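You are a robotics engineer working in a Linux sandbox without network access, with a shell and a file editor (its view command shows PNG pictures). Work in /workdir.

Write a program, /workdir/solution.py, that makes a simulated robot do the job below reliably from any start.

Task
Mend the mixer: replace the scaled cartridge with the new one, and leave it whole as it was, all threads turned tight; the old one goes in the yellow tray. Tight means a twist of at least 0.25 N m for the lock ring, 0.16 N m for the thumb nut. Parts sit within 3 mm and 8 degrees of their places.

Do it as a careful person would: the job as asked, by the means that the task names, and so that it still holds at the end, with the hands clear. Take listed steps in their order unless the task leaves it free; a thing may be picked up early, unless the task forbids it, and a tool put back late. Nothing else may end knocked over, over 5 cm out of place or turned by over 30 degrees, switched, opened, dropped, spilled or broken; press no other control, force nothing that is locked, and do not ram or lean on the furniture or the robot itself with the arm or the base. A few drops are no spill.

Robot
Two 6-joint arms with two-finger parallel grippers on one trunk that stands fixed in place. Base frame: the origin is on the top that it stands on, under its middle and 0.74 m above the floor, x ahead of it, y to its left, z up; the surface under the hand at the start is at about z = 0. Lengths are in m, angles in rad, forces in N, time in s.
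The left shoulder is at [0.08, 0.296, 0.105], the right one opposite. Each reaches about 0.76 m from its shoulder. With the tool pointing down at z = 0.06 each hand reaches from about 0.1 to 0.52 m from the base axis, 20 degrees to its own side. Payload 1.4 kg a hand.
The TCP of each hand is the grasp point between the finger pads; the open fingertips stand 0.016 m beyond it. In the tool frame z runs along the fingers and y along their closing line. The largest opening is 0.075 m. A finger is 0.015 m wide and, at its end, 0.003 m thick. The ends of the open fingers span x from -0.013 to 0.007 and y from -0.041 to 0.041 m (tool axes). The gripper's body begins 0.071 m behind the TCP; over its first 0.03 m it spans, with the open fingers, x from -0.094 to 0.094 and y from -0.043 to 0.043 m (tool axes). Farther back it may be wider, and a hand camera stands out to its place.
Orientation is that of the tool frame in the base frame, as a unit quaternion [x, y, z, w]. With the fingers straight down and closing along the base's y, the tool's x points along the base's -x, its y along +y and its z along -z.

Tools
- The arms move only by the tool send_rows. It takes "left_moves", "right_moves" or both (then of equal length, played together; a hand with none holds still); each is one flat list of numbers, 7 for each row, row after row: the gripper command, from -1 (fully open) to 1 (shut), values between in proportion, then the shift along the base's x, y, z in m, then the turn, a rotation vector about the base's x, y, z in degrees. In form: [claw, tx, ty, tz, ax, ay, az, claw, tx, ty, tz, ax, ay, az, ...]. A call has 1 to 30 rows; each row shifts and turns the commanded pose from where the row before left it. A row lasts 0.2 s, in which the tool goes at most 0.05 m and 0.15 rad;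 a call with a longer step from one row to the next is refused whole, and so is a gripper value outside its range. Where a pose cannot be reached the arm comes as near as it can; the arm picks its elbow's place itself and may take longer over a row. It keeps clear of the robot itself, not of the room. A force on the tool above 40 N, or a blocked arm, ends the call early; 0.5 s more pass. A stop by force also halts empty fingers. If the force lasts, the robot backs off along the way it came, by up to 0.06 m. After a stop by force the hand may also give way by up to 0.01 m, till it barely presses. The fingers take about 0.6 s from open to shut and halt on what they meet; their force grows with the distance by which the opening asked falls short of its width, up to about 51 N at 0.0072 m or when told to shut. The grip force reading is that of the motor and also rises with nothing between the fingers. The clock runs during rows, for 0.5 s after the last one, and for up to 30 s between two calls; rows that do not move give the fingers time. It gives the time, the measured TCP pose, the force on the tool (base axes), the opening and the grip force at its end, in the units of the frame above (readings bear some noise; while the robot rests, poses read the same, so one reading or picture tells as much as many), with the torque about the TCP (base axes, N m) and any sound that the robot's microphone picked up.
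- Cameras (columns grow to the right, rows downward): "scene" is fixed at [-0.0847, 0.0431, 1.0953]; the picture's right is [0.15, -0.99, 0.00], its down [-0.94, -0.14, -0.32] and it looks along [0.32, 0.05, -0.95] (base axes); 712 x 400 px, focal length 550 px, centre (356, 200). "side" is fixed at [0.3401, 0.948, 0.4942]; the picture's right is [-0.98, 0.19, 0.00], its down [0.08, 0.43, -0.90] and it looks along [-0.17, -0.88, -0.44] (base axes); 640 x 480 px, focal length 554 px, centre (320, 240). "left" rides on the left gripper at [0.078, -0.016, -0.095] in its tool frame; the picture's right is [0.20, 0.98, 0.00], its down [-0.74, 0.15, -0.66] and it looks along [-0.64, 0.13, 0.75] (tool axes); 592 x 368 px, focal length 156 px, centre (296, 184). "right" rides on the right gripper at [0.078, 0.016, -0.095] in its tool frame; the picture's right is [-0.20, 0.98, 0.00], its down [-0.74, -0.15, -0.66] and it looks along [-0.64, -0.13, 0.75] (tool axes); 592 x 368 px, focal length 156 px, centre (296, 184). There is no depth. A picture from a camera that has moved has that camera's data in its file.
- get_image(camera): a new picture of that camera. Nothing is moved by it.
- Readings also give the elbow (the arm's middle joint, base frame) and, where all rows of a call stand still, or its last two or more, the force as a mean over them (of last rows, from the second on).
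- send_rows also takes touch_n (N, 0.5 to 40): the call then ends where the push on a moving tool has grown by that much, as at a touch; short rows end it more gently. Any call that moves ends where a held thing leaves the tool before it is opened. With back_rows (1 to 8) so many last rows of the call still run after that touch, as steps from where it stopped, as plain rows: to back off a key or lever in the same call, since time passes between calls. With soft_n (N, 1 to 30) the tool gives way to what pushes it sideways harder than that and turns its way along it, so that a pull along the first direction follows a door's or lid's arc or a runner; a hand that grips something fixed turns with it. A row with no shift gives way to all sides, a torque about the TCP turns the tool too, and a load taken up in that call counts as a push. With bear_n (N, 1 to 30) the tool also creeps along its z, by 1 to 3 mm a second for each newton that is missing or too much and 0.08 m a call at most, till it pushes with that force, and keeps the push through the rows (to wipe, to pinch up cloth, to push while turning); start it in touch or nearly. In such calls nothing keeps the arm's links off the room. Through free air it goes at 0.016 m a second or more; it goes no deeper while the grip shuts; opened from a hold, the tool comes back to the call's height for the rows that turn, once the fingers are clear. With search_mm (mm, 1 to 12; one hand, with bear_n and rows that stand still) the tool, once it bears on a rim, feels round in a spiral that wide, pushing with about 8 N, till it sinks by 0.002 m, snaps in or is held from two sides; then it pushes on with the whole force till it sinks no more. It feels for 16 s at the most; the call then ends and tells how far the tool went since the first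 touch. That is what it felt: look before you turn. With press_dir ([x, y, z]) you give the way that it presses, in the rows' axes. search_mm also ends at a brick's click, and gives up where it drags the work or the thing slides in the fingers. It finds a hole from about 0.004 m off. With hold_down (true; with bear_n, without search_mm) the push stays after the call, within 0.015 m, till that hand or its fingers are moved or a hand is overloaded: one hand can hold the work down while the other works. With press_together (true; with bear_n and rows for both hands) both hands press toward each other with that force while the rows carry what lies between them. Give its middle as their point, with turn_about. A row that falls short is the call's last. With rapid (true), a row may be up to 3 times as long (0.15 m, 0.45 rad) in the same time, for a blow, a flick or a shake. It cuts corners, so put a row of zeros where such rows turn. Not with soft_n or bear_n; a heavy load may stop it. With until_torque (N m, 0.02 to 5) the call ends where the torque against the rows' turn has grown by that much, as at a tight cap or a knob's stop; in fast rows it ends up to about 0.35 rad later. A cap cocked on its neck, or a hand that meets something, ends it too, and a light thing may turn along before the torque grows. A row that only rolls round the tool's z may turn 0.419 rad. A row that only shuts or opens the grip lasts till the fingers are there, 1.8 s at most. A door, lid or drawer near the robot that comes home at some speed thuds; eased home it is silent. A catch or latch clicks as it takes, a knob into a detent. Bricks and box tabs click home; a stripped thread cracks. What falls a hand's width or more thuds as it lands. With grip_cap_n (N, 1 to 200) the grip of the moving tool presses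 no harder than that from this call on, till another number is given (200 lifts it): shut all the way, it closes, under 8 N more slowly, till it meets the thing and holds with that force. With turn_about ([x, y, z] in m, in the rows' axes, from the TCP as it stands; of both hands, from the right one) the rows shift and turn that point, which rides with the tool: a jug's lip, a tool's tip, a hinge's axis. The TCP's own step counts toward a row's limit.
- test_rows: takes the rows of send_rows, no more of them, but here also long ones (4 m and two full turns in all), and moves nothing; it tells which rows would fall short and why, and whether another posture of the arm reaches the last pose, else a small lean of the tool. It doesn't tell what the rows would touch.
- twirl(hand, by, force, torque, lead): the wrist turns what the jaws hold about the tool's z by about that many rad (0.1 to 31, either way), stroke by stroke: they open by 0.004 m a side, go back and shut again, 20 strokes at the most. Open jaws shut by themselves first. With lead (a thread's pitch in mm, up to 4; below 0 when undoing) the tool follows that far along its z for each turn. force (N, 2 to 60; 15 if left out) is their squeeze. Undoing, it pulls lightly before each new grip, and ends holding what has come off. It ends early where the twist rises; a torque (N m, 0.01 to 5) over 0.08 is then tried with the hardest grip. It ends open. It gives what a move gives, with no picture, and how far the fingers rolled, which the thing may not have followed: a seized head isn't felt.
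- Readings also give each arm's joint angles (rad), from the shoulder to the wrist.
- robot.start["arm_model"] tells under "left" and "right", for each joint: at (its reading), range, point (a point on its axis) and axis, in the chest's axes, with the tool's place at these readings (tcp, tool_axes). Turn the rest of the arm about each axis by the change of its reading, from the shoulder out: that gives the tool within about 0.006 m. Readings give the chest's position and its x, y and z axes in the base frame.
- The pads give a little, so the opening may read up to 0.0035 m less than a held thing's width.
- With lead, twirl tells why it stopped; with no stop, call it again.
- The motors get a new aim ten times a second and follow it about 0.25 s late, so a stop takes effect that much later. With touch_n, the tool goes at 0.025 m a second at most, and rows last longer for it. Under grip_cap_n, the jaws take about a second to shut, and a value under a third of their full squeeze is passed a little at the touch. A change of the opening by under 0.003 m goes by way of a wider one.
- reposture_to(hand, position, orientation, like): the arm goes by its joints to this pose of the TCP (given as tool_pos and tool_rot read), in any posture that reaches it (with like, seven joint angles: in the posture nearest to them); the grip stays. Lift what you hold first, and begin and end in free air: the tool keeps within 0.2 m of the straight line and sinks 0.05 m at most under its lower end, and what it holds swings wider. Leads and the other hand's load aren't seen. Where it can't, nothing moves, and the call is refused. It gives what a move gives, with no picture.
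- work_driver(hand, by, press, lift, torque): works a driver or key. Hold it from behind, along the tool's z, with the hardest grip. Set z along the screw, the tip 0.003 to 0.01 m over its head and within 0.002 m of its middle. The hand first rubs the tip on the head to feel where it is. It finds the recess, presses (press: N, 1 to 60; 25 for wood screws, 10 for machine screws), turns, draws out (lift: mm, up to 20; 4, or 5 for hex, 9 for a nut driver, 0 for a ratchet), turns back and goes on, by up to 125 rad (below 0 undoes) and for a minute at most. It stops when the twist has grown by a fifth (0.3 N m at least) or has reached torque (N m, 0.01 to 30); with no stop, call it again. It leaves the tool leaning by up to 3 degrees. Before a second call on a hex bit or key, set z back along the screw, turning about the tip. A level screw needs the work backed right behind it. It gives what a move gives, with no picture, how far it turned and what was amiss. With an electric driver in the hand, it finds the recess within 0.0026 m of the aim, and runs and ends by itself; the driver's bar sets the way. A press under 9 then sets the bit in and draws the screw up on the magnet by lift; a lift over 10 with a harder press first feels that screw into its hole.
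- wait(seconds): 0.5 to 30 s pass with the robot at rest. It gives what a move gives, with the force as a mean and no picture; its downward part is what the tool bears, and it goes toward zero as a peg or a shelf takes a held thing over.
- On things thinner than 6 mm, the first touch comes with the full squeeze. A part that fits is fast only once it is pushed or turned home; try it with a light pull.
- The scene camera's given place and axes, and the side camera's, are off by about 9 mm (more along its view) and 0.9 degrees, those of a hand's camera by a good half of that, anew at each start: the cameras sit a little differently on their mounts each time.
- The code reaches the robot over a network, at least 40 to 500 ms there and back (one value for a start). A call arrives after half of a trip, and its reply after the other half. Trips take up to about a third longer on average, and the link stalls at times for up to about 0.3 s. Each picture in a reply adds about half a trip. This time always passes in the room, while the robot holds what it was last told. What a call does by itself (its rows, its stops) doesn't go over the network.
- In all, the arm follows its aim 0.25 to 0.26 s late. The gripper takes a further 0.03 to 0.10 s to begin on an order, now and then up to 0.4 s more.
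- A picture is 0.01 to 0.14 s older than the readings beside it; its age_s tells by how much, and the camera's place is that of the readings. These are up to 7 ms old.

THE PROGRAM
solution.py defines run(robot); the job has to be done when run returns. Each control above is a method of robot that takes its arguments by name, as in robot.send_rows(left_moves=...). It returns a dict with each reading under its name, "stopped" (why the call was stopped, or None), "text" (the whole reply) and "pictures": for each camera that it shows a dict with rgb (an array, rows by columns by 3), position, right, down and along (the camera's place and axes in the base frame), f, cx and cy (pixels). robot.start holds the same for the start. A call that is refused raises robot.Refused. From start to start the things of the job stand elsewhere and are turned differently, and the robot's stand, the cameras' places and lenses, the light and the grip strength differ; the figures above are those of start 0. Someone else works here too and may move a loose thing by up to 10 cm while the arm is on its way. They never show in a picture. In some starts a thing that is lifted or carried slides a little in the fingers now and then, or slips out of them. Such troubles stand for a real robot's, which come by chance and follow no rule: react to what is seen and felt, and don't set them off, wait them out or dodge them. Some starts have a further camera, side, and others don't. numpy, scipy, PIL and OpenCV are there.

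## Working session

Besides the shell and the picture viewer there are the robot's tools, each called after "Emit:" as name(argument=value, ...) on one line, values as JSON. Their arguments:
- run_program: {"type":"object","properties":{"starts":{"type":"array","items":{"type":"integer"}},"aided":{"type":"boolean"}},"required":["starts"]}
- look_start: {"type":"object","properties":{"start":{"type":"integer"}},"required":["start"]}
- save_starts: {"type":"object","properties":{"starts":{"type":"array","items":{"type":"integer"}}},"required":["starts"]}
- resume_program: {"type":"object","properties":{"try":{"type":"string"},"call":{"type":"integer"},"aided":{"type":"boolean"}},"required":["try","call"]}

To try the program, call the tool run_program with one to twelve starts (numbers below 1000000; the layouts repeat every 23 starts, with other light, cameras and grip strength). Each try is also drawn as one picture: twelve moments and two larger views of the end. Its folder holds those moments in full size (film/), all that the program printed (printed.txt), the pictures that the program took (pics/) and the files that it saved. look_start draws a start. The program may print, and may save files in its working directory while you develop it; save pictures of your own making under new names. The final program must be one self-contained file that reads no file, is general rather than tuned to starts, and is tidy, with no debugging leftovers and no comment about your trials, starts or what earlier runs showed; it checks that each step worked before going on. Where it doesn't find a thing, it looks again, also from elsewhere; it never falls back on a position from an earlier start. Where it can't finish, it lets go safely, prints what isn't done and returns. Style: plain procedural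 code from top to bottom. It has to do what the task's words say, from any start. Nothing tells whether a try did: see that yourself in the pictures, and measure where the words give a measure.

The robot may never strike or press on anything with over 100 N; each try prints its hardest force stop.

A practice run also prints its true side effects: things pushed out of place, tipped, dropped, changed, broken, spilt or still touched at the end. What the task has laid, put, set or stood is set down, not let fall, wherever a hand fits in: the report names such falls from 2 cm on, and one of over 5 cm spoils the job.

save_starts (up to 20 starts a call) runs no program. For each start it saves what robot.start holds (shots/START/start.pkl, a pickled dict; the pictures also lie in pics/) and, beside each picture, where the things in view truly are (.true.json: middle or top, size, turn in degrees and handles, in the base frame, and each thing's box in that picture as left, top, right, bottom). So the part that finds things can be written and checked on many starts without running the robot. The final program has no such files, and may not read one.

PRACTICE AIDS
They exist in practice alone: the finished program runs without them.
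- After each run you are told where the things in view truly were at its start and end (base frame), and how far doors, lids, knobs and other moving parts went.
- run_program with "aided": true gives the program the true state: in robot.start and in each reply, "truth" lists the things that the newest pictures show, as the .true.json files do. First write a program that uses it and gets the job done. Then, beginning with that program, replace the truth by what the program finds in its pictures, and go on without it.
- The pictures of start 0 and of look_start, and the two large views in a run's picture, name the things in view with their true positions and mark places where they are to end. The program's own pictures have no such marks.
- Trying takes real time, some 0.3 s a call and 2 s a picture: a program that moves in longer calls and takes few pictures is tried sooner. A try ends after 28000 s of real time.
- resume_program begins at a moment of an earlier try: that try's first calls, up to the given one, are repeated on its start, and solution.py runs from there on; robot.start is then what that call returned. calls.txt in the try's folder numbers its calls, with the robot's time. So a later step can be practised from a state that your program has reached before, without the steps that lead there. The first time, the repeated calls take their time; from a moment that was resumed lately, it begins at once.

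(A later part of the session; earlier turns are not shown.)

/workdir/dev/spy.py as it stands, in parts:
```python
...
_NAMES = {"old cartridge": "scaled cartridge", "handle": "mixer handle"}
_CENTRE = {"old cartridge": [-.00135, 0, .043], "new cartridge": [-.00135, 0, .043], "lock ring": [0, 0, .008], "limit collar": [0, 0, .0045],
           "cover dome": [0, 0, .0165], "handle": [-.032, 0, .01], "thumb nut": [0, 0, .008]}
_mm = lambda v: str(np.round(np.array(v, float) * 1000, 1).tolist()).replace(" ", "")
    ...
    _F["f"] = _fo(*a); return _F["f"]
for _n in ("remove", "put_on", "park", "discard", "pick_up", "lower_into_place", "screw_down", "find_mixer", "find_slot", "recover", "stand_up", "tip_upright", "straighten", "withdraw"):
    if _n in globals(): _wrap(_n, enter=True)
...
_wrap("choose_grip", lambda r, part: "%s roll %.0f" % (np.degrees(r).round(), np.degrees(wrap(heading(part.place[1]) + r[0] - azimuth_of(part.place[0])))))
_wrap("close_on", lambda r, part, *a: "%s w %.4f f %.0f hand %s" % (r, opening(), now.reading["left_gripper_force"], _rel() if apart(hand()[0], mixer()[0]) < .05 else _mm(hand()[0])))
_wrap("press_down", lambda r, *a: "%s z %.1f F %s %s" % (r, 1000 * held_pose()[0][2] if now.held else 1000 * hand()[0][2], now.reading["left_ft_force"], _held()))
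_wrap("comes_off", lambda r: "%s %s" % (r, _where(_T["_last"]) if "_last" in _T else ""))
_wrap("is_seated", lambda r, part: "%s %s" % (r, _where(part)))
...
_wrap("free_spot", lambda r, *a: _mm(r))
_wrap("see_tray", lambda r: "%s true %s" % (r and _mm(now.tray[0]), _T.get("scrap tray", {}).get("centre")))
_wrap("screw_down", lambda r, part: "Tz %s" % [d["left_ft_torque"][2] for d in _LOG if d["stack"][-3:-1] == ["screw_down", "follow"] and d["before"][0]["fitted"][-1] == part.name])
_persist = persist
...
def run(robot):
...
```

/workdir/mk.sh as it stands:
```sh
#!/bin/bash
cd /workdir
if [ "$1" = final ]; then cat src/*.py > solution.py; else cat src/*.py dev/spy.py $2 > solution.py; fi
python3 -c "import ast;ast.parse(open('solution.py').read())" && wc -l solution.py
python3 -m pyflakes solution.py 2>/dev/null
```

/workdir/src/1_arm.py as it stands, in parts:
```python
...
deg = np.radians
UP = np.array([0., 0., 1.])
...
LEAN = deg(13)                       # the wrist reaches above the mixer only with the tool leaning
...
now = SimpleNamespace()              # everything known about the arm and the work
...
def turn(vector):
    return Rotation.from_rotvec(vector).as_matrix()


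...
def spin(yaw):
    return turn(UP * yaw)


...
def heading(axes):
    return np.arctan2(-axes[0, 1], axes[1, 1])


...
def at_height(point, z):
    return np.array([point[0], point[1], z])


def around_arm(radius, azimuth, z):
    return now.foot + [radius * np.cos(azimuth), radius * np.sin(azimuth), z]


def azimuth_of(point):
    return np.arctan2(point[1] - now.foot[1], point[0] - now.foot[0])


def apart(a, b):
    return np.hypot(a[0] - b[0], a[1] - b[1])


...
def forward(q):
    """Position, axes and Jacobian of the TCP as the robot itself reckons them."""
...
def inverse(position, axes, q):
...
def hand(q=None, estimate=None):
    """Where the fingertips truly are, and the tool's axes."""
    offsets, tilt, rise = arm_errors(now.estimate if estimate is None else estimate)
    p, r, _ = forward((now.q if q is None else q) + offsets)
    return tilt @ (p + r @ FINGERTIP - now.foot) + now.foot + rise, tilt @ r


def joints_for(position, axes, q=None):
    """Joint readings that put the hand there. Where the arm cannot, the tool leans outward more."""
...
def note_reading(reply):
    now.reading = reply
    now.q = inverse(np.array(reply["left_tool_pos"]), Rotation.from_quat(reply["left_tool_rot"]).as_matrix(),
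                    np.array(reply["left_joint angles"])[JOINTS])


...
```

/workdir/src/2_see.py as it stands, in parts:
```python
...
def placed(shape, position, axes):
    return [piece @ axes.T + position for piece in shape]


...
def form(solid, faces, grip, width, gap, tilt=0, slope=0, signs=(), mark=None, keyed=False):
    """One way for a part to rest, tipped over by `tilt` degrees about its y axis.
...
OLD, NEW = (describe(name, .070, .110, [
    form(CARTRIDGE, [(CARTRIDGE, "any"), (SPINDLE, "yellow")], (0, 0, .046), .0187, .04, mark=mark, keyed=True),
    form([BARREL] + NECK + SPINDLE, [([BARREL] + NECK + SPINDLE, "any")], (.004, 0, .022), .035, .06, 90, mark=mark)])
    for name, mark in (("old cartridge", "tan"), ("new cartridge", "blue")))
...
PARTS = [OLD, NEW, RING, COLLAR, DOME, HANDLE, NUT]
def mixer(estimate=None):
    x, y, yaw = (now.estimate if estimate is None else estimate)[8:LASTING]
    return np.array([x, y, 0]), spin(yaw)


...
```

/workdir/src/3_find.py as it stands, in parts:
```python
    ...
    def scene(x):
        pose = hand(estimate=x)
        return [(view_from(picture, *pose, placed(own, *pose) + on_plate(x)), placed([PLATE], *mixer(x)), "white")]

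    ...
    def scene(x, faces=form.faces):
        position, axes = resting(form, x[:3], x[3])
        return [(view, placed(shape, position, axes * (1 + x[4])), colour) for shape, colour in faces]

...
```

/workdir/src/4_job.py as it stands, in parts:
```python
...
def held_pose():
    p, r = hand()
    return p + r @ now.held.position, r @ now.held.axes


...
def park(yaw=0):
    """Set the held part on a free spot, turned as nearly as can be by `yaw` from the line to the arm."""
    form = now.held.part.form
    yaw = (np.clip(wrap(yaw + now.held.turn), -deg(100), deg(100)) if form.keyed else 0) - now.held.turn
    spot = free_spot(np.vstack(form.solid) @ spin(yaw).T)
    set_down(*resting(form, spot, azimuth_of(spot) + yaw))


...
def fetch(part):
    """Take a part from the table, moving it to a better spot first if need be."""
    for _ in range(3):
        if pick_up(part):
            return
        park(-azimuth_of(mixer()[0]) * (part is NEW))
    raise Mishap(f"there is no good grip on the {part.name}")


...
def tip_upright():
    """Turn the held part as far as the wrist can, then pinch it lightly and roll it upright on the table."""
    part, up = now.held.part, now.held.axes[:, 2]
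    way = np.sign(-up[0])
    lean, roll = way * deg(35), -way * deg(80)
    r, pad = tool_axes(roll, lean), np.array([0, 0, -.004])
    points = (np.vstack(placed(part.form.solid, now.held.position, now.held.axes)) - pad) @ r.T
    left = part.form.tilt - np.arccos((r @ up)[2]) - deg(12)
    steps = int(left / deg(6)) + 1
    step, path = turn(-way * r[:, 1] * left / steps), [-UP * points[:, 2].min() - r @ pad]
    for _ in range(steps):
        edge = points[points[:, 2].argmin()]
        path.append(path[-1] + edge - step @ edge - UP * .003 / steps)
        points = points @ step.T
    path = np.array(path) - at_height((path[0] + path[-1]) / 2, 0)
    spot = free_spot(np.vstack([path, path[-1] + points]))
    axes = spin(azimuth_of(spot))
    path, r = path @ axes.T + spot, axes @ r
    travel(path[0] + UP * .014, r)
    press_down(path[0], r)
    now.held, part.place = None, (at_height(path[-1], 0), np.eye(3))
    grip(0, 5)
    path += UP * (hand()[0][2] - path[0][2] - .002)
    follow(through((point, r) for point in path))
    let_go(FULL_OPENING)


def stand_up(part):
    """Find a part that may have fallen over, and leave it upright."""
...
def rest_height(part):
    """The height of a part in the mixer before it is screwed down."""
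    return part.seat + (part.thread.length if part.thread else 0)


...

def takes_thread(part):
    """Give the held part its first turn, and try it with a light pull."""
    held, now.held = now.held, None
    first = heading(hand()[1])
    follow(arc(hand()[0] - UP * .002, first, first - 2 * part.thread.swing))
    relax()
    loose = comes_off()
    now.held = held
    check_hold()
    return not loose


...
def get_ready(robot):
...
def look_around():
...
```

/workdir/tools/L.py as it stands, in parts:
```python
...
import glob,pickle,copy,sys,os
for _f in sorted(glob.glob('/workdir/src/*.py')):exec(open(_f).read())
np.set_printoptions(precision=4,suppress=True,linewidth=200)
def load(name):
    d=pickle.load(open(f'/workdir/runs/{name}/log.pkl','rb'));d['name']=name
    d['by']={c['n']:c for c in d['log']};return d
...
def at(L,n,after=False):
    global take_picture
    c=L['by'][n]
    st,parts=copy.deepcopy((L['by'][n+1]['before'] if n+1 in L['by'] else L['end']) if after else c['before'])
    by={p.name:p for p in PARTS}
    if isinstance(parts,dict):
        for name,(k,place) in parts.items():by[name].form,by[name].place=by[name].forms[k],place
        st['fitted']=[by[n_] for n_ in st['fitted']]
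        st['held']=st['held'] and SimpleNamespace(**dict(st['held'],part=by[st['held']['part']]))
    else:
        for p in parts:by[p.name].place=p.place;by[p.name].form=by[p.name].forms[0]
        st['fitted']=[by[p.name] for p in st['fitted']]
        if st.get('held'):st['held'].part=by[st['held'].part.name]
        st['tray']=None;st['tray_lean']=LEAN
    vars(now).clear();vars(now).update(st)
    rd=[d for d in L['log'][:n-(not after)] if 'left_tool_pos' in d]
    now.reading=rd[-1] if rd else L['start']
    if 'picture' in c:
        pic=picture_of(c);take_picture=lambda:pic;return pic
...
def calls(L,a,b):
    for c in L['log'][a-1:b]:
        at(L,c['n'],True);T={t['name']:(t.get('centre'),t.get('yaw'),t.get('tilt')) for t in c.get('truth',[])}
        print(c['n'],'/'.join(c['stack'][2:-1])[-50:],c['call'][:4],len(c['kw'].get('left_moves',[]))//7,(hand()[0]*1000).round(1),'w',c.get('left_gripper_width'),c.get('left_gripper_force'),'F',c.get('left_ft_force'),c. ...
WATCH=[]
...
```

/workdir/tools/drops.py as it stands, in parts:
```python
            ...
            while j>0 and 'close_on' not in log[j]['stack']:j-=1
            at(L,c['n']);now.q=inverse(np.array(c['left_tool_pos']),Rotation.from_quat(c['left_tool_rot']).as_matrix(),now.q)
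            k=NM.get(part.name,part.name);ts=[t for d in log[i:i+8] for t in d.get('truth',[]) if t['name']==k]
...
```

```bash
cd /workdir && python3 -m pyflakes --version; cat > dev/mock.py <<'EOF'
import sys,glob,pickle,traceback,json
for f in sorted(glob.glob('/workdir/src/*.py')):exec(open(f).read())
S=int(sys.argv[1]);start=pickle.load(open(f'/workdir/shots/{S}/start.pkl','rb'));T={}
for f in glob.glob(f'/workdir/shots/{S}/**/*.true.json',recursive=True):
    d=json.load(open(f))
    for t in (d if isinstance(d,list) else d.get('things',d.get('truth',[]))): T[t['name']]=t
def frames():
    f=sys._getframe();o={}
    while f:o.setdefault(f.f_code.co_name,f.f_locals);f=f.f_back
    return o
class R:
    class Refused(Exception):pass
    def __init__(s):s.start=start;s.aim=None;s.t=0;s.w=.075;s.n=0;s.trace=[];s.pics=0
    def reply(s,q):
        p,r,_=forward(q);F=frames();tz=0
        if 'screw_down' in F:
            L=F['screw_down'];tz=.6 if L['turned']>L['thread'].angle else .1
        s.n+=1
        return {'t':s.t,'left_tool_pos':p,'left_tool_rot':Rotation.from_matrix(r).as_quat(),'left_joint angles':np.insert(q,2,0),'left_gripper_width':s.w,'left_gripper_force':0,'left_ft_torque':[0,0,tz],'left_ft_force':[0,0,0],'text':'snap','stopped':None}
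    def reposture_to(s,hand,position,orientation,like=None):
        if hand=='left':s.aim=inverse(np.array(position),Rotation.from_quat(orientation).as_matrix(),now.q)
        d=s.aim-now.q if hand=='left' else 0
        return s.reply(now.q+np.sign(d)*np.maximum(np.abs(d)-now.friction,0))
    def send_rows(s,left_moves,grip_cap_n,**k):
        if s.aim is None:s.aim=now.q
        p,r,_=forward(s.aim);q=now.q;F=frames();rows=np.reshape(left_moves,(-1,7));assert len(rows)<=30
        for row in rows:
            assert np.linalg.norm(row[1:4])<=.05 and np.linalg.norm(deg(row[4:]))<=.15
            p=p+row[1:4];r=turn(deg(row[4:]))@r;s.aim=inverse(p,r,s.aim);s.t+=.2
            if np.linalg.norm(forward(s.aim)[0]-p)>1e-3 or (s.aim<now.limits[0]).any() or (s.aim>now.limits[1]).any():print('UNREACH',[k for k in F][1:7],s.aim.round(2))
            d=s.aim-q;q=q+np.sign(d)*np.maximum(np.abs(d)-now.friction,0);s.trace.append(hand(q)[0])
            w=(1-row[0])/2*.075;s.w=w if w>.001 else F['close_on']['part'].form.width if 'close_on' in F else s.w
        s.t+=.7;hp,hr=hand(q)
        if 'press_down' in F:
            if now.held:
                part=now.held.part;z=(hp+hr@now.held.position)[2]
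                floor=0 if apart(hp,mixer()[0])>.05 else rest_height(part)
                if 'tip_upright' in F:z=(np.vstack(placed(part.form.solid,hp+hr@now.held.position,hr@now.held.axes)))[:,2].min()
            else:z,floor=hp[2],.002
            if z<floor:q=joints_for(hp+UP*(floor-z),hr,q)
        if 'comes_off' in F and ('takes_thread' in F or F['unscrew']['turned']<F['unscrew']['thread'].angle):q=now.q
        if 'tip_upright' in F and VERB:print('   ',[k for k in F][1:4],hp.round(3),np.degrees(q).round(),'tool z',hr[:,2].round(2),now.held and held_pose()[1][:,2].round(2))
        return s.reply(q)
def take_picture():
    rob.pics+=1;return SimpleNamespace(rgb=np.ones((368,592,3),np.float32),f=156,centre=np.array([295.5,183.5]))
def fit_outline(scene,start,cov,reaches):
    scene(start);return SimpleNamespace(x=np.array(start),covariance=cov,count=99,share=.9)
def peaks(scores,count):
    F=frames()
    if 'search' in F:
        part=F['search']['part'];pl=part.place or (np.array(T['new cartridge']['centre']),np.eye(3))
        if F['search']['form'] is getattr(part,'true',part.forms[0]):yield 1,at_height(pl[0],0),int(round(np.degrees(heading(pl[1]))/10))%36*F['search']['form'].oblong
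    elif 'see_tray' in F:yield 1,at_height(T['scrap tray']['centre'],0),0
    else:yield 1,at_height(T['cover dome']['centre'],0),8
_b=bearing
def bearing(s,m):
    _b(s,m);p=len(m)==8
    if not p:return heading(mixer()[1]),1
    return (deg(T['new cartridge']['yaw']+90) if not hasattr(NEW,'y') else NEW.y),1
_sd=set_down
def set_down(p,a,*m):
    part=now.held.part;_sd(p,a,*m);part.y=heading(a);print('  down',part.name,p.round(2),round(np.degrees(heading(a))),end=';')
_cg=choose_grip
def choose_grip(part):
    o=_cg(part)
    if part is NEW or part.form.tilt:print(' grip',np.degrees(o).round(),end=';')
    return o
_tu=tip_upright
def tip_upright():
    part=now.held.part;_tu();part.true=part.forms[0]
VERB=len(sys.argv)>2
rob=R()
if not VERB:
    run(rob);print(S,'calls',rob.n,'pics',rob.pics,'t',round(rob.t))
else:
    get_ready(rob);look_around();now.tray_lean=LEAN
    for part in PARTS[1:]:
        for f in part.forms[1:]:
            for yaw in (0,70,160,250)[:4 if f.oblong else 1]:
                print('\n==',part.name,np.degrees(f.tilt),yaw)
                part.true=f;part.place=around_arm(.3,deg(60),0),spin(deg(60+yaw))
                try:stand_up(part)
                except Stuck as e:print('STUCK',e)
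                part.place=None
EOF
time python3 dev/mock.py 3
```

```text
  down thumb nut [0.19 0.55 0.  ] 63;  down handle [-0.02  0.65  0.  ] 103;  down cover dome [0.31 0.56 0.  ] 47;  down limit collar [0.1 0.6 0. ] 83;  down lock ring [0.22 0.62 0.  ] 63;  down old cartridge [ 0.17 -0.12  0.  ] -42; grip [-50.  13.]; grip [20. 13.];The mixer is mended.
3 calls 506 pics 125 t 1011
python3.13: No module named pyflakes

real	0m31.782s
user	0m26.082s
sys	0m2.677s
```

```bash
cd /workdir && cat > tools/lint.py <<'EOF'
import ast,sys,builtins,dis,types
src=open(sys.argv[1]).read();code=compile(src,'s','exec');tree=ast.parse(src)
defined=set(dir(builtins));used=set()
def walk(c,top):
    for i in dis.get_instructions(c):
        if i.opname in('STORE_NAME','STORE_GLOBAL'):defined.add(i.argval)
        if i.opname in('LOAD_GLOBAL','LOAD_NAME'):used.add(i.argval)
    for k in c.co_consts:
        if isinstance(k,types.CodeType):walk(k,False)
walk(code,True)
print('undefined:',sorted(used-defined),'unused:',sorted(n for n in defined-used-set(dir(builtins)) if not n.startswith('_') and n!='run'))
for f in ast.walk(tree):
    if isinstance(f,ast.FunctionDef) and not f.name.startswith('_'):
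        st={n.id for n in ast.walk(f) if isinstance(n,ast.Name) and isinstance(n.ctx,ast.Store)}|{a.arg for a in f.args.args}
        ld={n.id for n in ast.walk(f) if isinstance(n,ast.Name) and isinstance(n.ctx,ast.Load)}
        if st-ld-{'_'}:print(f.name,'unused locals',st-ld-{'_'})
        top={n.name for n in tree.body if isinstance(n,ast.FunctionDef)}
        calls={n.func.id for n in ast.walk(f) if isinstance(n,ast.Call) and isinstance(n.func,ast.Name)}
        if st&top&calls:print(f.name,'SHADOWS',st&top&calls)
EOF
sed -i 's#python3 -m pyflakes solution.py 2>/dev/null#python3 tools/lint.py solution.py#' mk.sh; ./mk.sh final; time python3 dev/mock.py 3 v 2>&1 | cut -c1-220 | head -150
```

```text
< truncated: earlier output is in /tmp/bash_jobs.1000/4680458c3d8c/stdout >
.25 0.53 0.  ] 84; grip [ 0. 13.]; grip [ 0. 13.];  down new cartridge [0.25 0.53 0.  ] 84; grip [ 0. 13.]; grip [ 0. 13.];  down new cartridge [0.25

== new cartridge 90.0 70
 grip [  0. -24.]; grip [  0. -24.]; grip [  0. -24.];    ['send_rows', 'send', 'follow'] [0.127 0.551 0.19 ] [-73.  -3.  87.  84.  92.   1.] tool z [ 0.06  0.22 -0.97] [-0.18 -0.35  0.92]
    ['send_rows', 'send', 'follow'] [0.207 0.535 0.03 ] [-83.  23. 109.  68.  61.  55.] tool z [ 0.46 -0.35 -0.82] [-0.16 -0.58  0.8 ]
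    ['send_rows', 'send', 'follow'] [0.207 0.535 0.023] [-83.  24. 110.  67.  61.  55.] tool z [ 0.46 -0.35 -0.82] [-0.15  0.12  0.98]
    ['send_rows', 'send', 'follow'] [0.207 0.535 0.017] [-83.  25. 110.  66.  61.  55.] tool z [ 0.46 -0.35 -0.82] [-0.15  0.12  0.98]
    ['send_rows', 'send', 'follow'] [0.207 0.535 0.01 ] [-83.  25. 110.  66.  61.  55.] tool z [ 0.46 -0.35 -0.82] [-0.15  0.12  0.98]
    ['send_rows', 'send', 'follow'] [0.207 0.535 0.01 ] [-83.  25. 111.  64.  61.  55.] tool z [ 0.46 -0.35 -0.82] None
    ['send_rows', 'send', 'follow'] [0.168 0.564 0.041] [-90.  28.  99.  77.  64.  48.] tool z [ 0.46 -0.35 -0.82] None
    ['send_rows', 'send', 'follow'] [0.168 0.564 0.041] [-90.  28.  99.  77.  64.  48.] tool z [ 0.46 -0.35 -0.82] None
    ['send_rows', 'send', 'follow'] [0.168 0.564 0.19 ] [-94.   4.  93.  85.  53.  41.] tool z [ 0.61  0.02 -0.79] None
 grip [20. 13.];
== new cartridge 90.0 160
 grip [180.  37.]; grip [180.  37.]; grip [180.  37.];    ['send_rows', 'send', 'follow'] [0.127 0.551 0.19 ] [-73.  -3.  87.  84.  92.   1.] tool z [ 0.06  0.22 -0.97] [-0.  0.  1.]
    ['send_rows', 'send', 'follow'] [0.21  0.543 0.028] [-71.   4. 120.  56.  56. -88.] tool z [ 0.55 -0.17 -0.82] [0.1  0.39 0.91]
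    ['send_rows', 'send', 'follow'] [0.21  0.542 0.022] [-71.   5. 121.  54.  56. -88.] tool z [ 0.55 -0.17 -0.82] [ 0.03 -0.01  1.  ]
    ['send_rows', 'send', 'follow'] [0.21  0.543 0.015] [-71.   5. 122.  53.  56. -88.] tool z [ 0.55 -0.17 -0.82] [ 0.03 -0.01  1.  ]
    ['send_rows', 'send', 'follow'] [0.21  0.542 0.009] [-71.   5. 122.  53.  56. -88.] tool z [ 0.55 -0.17 -0.82] [ 0.03 -0.01  1.  ]
    ['send_rows', 'send', 'follow'] [0.21  0.542 0.009] [-71.   6. 123.  51.  56. -88.] tool z [ 0.55 -0.17 -0.82] None
    ['send_rows', 'send', 'follow'] [0.164 0.556 0.038] [-81.   6. 116.  65.  57. -99.] tool z [ 0.55 -0.17 -0.82] None
    ['send_rows', 'send', 'follow'] [0.164 0.556 0.038] [-81.   6. 116.  65.  57. -99.] tool z [ 0.55 -0.17 -0.82] None
    ['send_rows', 'send', 'follow'] [0.164 0.556 0.19 ] [ -83.   -9.   97.   85.   53. -102.] tool z [ 0.63  0.03 -0.77] None
 grip [20. 13.];
== new cartridge 90.0 250
 grip [180.  37.]; grip [180.  37.]; grip [180.  37.];    ['send_rows', 'send', 'follow'] [0.127 0.551 0.19 ] [-73.  -3.  87.  84.  92.   1.] tool z [ 0.06  0.22 -0.97] [-0.09 -0.12  0.99]
    ['send_rows', 'send', 'follow'] [0.21  0.543 0.028] [-71.   4. 120.  56.  56. -88.] tool z [ 0.55 -0.17 -0.82] [0.11 0.39 0.91]
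    ['send_rows', 'send', 'follow'] [0.21  0.542 0.022] [-71.   5. 121.  54.  56. -88.] tool z [ 0.55 -0.17 -0.82] [ 0.03 -0.01  1.  ]
    ['send_rows', 'send', 'follow'] [0.21  0.543 0.015] [-71.   5. 122.  53.  56. -88.] tool z [ 0.55 -0.17 -0.82] [ 0.03 -0.01  1.  ]
    ['send_rows', 'send', 'follow'] [0.21  0.542 0.009] [-71.   5. 122.  53.  56. -88.] tool z [ 0.55 -0.17 -0.82] [ 0.03 -0.01  1.  ]
    ['send_rows', 'send', 'follow'] [0.21  0.542 0.009] [-71.   6. 123.  51.  56. -88.] tool z [ 0.55 -0.17 -0.82] None
    ['send_rows', 'send', 'follow'] [0.164 0.556 0.038] [-81.   6. 116.  65.  57. -99.] tool z [ 0.55 -0.17 -0.82] None
    ['send_rows', 'send', 'follow'] [0.164 0.556 0.038] [-81.   6. 116.  65.  57. -99.] tool z [ 0.55 -0.17 -0.82] None
    ['send_rows', 'send', 'follow'] [0.164 0.556 0.19 ] [ -83.   -9.   97.   85.   53. -102.] tool z [ 0.63  0.03 -0.77] None
 grip [20. 13.];
== lock ring 180.0 0
 grip [ 60. -24.]; grip [ 60. -24.]; grip [ 60. -24.];    ['send_rows', '
Still running in the background as job /tmp/bash_jobs.1000/4680458c3d8c (pid 6339).
```

```bash
cd /workdir && kill -- -$(cat /tmp/bash_jobs.1000/4680458c3d8c/pid); python3 - <<'EOF'
s=open('src/4_job.py').read()
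s=s.replace("way = np.sign(-up[0])","way = np.sign(up[0])")
s=s.replace("        park(-azimuth_of(mixer()[0]) * (part is NEW))","        park(deg(80) if part.form.tilt else -azimuth_of(mixer()[0]) * (part is NEW))")
open('src/4_job.py','w').write(s)
EOF
./mk.sh dev
```

```text
1632 solution.py
undefined: [] unused: []
call unused locals {'cam'}
```

Emit:
run_program(starts=[2,4,9,11,12,20], aided=true)

```text
start 2: the program ran to its end; ended at 1336 s after 766 calls; force stops 0; side effects: none; picture: runs/028_start2/film.png
truly, at the start (base frame, m): new cartridge middle [0.253, 0.122, 0.043], turned -122.0 degrees; mixer handle middle [0.309, 0.256, 0.136], turned -103.0 degrees; cover dome middle [0.34, 0.25, 0.109], turned -90.0 degrees; thumb nut middle [0.34, 0.25, 0.154], turned -93.0 degrees; yellow tray top [0.334, -0.095, 0.004], turned -52.0 degrees; scrap tray middle [0.334, -0.095, 0.013], turned -52.0 degrees; leaflet middle [0.604, 0.61, 0.133], turned -103.0 degrees
truly, at the end (base frame, m): new cartridge middle [0.338, 0.25, 0.113], turned -86.0 degrees; mixer handle middle [0.308, 0.25, 0.136], turned -89.0 degrees; cover dome middle [0.34, 0.25, 0.109], turned -87.0 degrees; thumb nut middle [0.34, 0.25, 0.154], turned -17.0 degrees; scaled cartridge middle [0.334, -0.088, 0.047], turned -137.0 degrees; yellow tray top [0.335, -0.096, 0.004], turned -52.0 degrees; scrap tray middle [0.335, -0.096, 0.013], turned -52.0 degrees
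The mixer is mended.

start 4: the program ran to its end; ended at 1325 s after 779 calls; force stops 0; side effects: none; picture: runs/028_start4/film.png
truly, at the start (base frame, m): new cartridge middle [0.268, 0.161, 0.043], turned 77.0 degrees; mixer handle middle [0.309, 0.256, 0.136], turned -103.0 degrees; cover dome middle [0.34, 0.25, 0.109], turned -90.0 degrees; thumb nut middle [0.34, 0.25, 0.154], turned -93.0 degrees; yellow tray top [0.274, 0.046, 0.004], turned -85.0 degrees; scrap tray middle [0.274, 0.046, 0.013], turned -85.0 degrees; leaflet middle [0.643, 0.561, 0.133], turned -96.0 degrees
truly, at the end (base frame, m): new cartridge middle [0.339, 0.249, 0.113], turned -89.0 degrees; mixer handle middle [0.309, 0.249, 0.136], turned -89.0 degrees; cover dome middle [0.34, 0.25, 0.109], turned -89.0 degrees; thumb nut middle [0.34, 0.25, 0.154], turned -18.0 degrees; scaled cartridge middle [0.274, 0.042, 0.047], turned -134.0 degrees; yellow tray top [0.274, 0.046, 0.004], turned -85.0 degrees
Mishap: the lock ring slipped out of the fingers.
The mixer is mended.

start 9: the program ran to its end; ended at 1267 s after 751 calls; force stops 0; side effects: none; picture: runs/028_start9/film.png
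truly, at the start (base frame, m): new cartridge middle [0.15, 0.11, 0.043], turned 139.0 degrees; mixer handle middle [0.308, 0.15, 0.136], turned -90.0 degrees; cover dome middle [0.34, 0.15, 0.109], turned -90.0 degrees; thumb nut middle [0.34, 0.15, 0.154], turned -90.0 degrees; yellow tray top [0.263, -0.071, 0.004], turned -100.0 degrees; leaflet middle [0.506, 0.518, 0.133], turned -88.0 degrees; scrap tray middle [0.263, -0.071, 0.013], turned -100.0 degrees
truly, at the end (base frame, m): new cartridge middle [0.338, 0.15, 0.113], turned -90.0 degrees; mixer handle middle [0.308, 0.149, 0.136], turned -90.0 degrees; cover dome middle [0.34, 0.15, 0.109], turned -85.0 degrees; thumb nut middle [0.34, 0.15, 0.154], turned -28.0 degrees; scaled cartridge middle [0.261, -0.069, 0.047], turned -123.0 degrees; yellow tray top [0.263, -0.071, 0.004], turned -100.0 degrees; leaflet middle [0.506, 0.518, 0.133], turned -88.0 degrees; scrap tray middle [0.263, -0.071, 0.013], turned -100.0 degrees
The mixer is mended.

start 11: the program ran to its end; ended at 1207 s after 730 calls; force stops 0; side effects: none; picture: runs/028_start11/film.png
truly, at the start (base frame, m): new cartridge middle [0.271, 0.016, 0.043], turned -73.0 degrees; mixer handle middle [0.308, 0.15, 0.136], turned -90.0 degrees; cover dome middle [0.34, 0.15, 0.109], turned -90.0 degrees; thumb nut middle [0.34, 0.15, 0.154], turned -90.0 degrees; yellow tray top [0.224, -0.082, 0.004], turned 175.0 degrees; scrap tray middle [0.224, -0.082, 0.013], turned 175.0 degrees; leaflet middle [0.488, 0.545, 0.133], turned -104.0 degrees
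truly, at the end (base frame, m): new cartridge middle [0.338, 0.15, 0.113], turned -94.0 degrees; mixer handle middle [0.308, 0.151, 0.136], turned -94.0 degrees; cover dome middle [0.34, 0.15, 0.109], turned -91.0 degrees; thumb nut middle [0.34, 0.15, 0.154], turned -22.0 degrees; scaled cartridge middle [0.225, -0.082, 0.047], turned -129.0 degrees; yellow tray top [0.224, -0.082, 0.004], turned 175.0 degrees; leaflet middle [0.488, 0.545, 0.133], turned -104.0 degrees; scrap tray middle [0.224, -0.082, 0.013], turned 175.0 degrees
The mixer is mended.

start 12: the program ran to its end; ended at 1850 s after 1087 calls; force stops 0; side effects: none; picture: runs/028_start12/film.png
truly, at the start (base frame, m): new cartridge middle [0.245, -0.127, 0.043], turned 129.0 degrees; mixer handle middle [0.308, 0.15, 0.136], turned -90.0 degrees; cover dome middle [0.34, 0.15, 0.109], turned -90.0 degrees; thumb nut middle [0.34, 0.15, 0.154], turned -90.0 degrees; yellow tray top [0.387, -0.093, 0.004], turned -106.0 degrees; leaflet middle [0.57, 0.364, 0.133], turned -94.0 degrees; scrap tray middle [0.387, -0.093, 0.013], turned -106.0 degrees
truly, at the end (base frame, m): new cartridge middle [0.339, 0.15, 0.113], turned -89.0 degrees; mixer handle middle [0.309, 0.15, 0.136], turned -89.0 degrees; cover dome middle [0.34, 0.15, 0.109], turned -90.0 degrees; thumb nut middle [0.34, 0.15, 0.154], turned -16.0 degrees; scaled cartridge middle [0.389, -0.095, 0.047], turned -111.0 degrees; yellow tray top [0.387, -0.093, 0.004], turned -106.0 degrees
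Mishap: the new cartridge cannot be picked up.
Mishap: the new cartridge cannot be picked up.
Mishap: the new cartridge cannot be picked up.
Mishap: the new cartridge cannot be picked up.
Mishap: the new cartridge cannot be picked up.
Mishap: the new cartridge cannot be picked up.
The mixer is mended.

start 20: the program ran to its end; ended at 1368 s after 747 calls; force stops 0; side effects: none; picture: runs/028_start20/film.png
truly, at the start (base frame, m): new cartridge middle [0.191, -0.061, 0.043], turned -66.0 degrees; mixer handle middle [0.308, 0.15, 0.136], turned -90.0 degrees; cover dome middle [0.34, 0.15, 0.109], turned -90.0 degrees; thumb nut middle [0.34, 0.15, 0.154], turned -90.0 degrees; yellow tray top [0.356, -0.067, 0.004], turned -129.0 degrees; leaflet middle [0.569, 0.373, 0.133], turned -86.0 degrees; scrap tray middle [0.356, -0.067, 0.013], turned -129.0 degrees
truly, at the end (base frame, m): new cartridge middle [0.338, 0.15, 0.113], turned -89.0 degrees; mixer handle middle [0.308, 0.15, 0.136], turned -90.0 degrees; cover dome middle [0.34, 0.15, 0.109], turned -90.0 degrees; thumb nut middle [0.34, 0.15, 0.154], turned -18.0 degrees; scaled cartridge middle [0.361, -0.065, 0.047], turned -164.0 degrees; yellow tray top [0.356, -0.067, 0.004], turned -129.0 degrees
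Mishap: the old cartridge slid in the fingers.
The mixer is mended.
```

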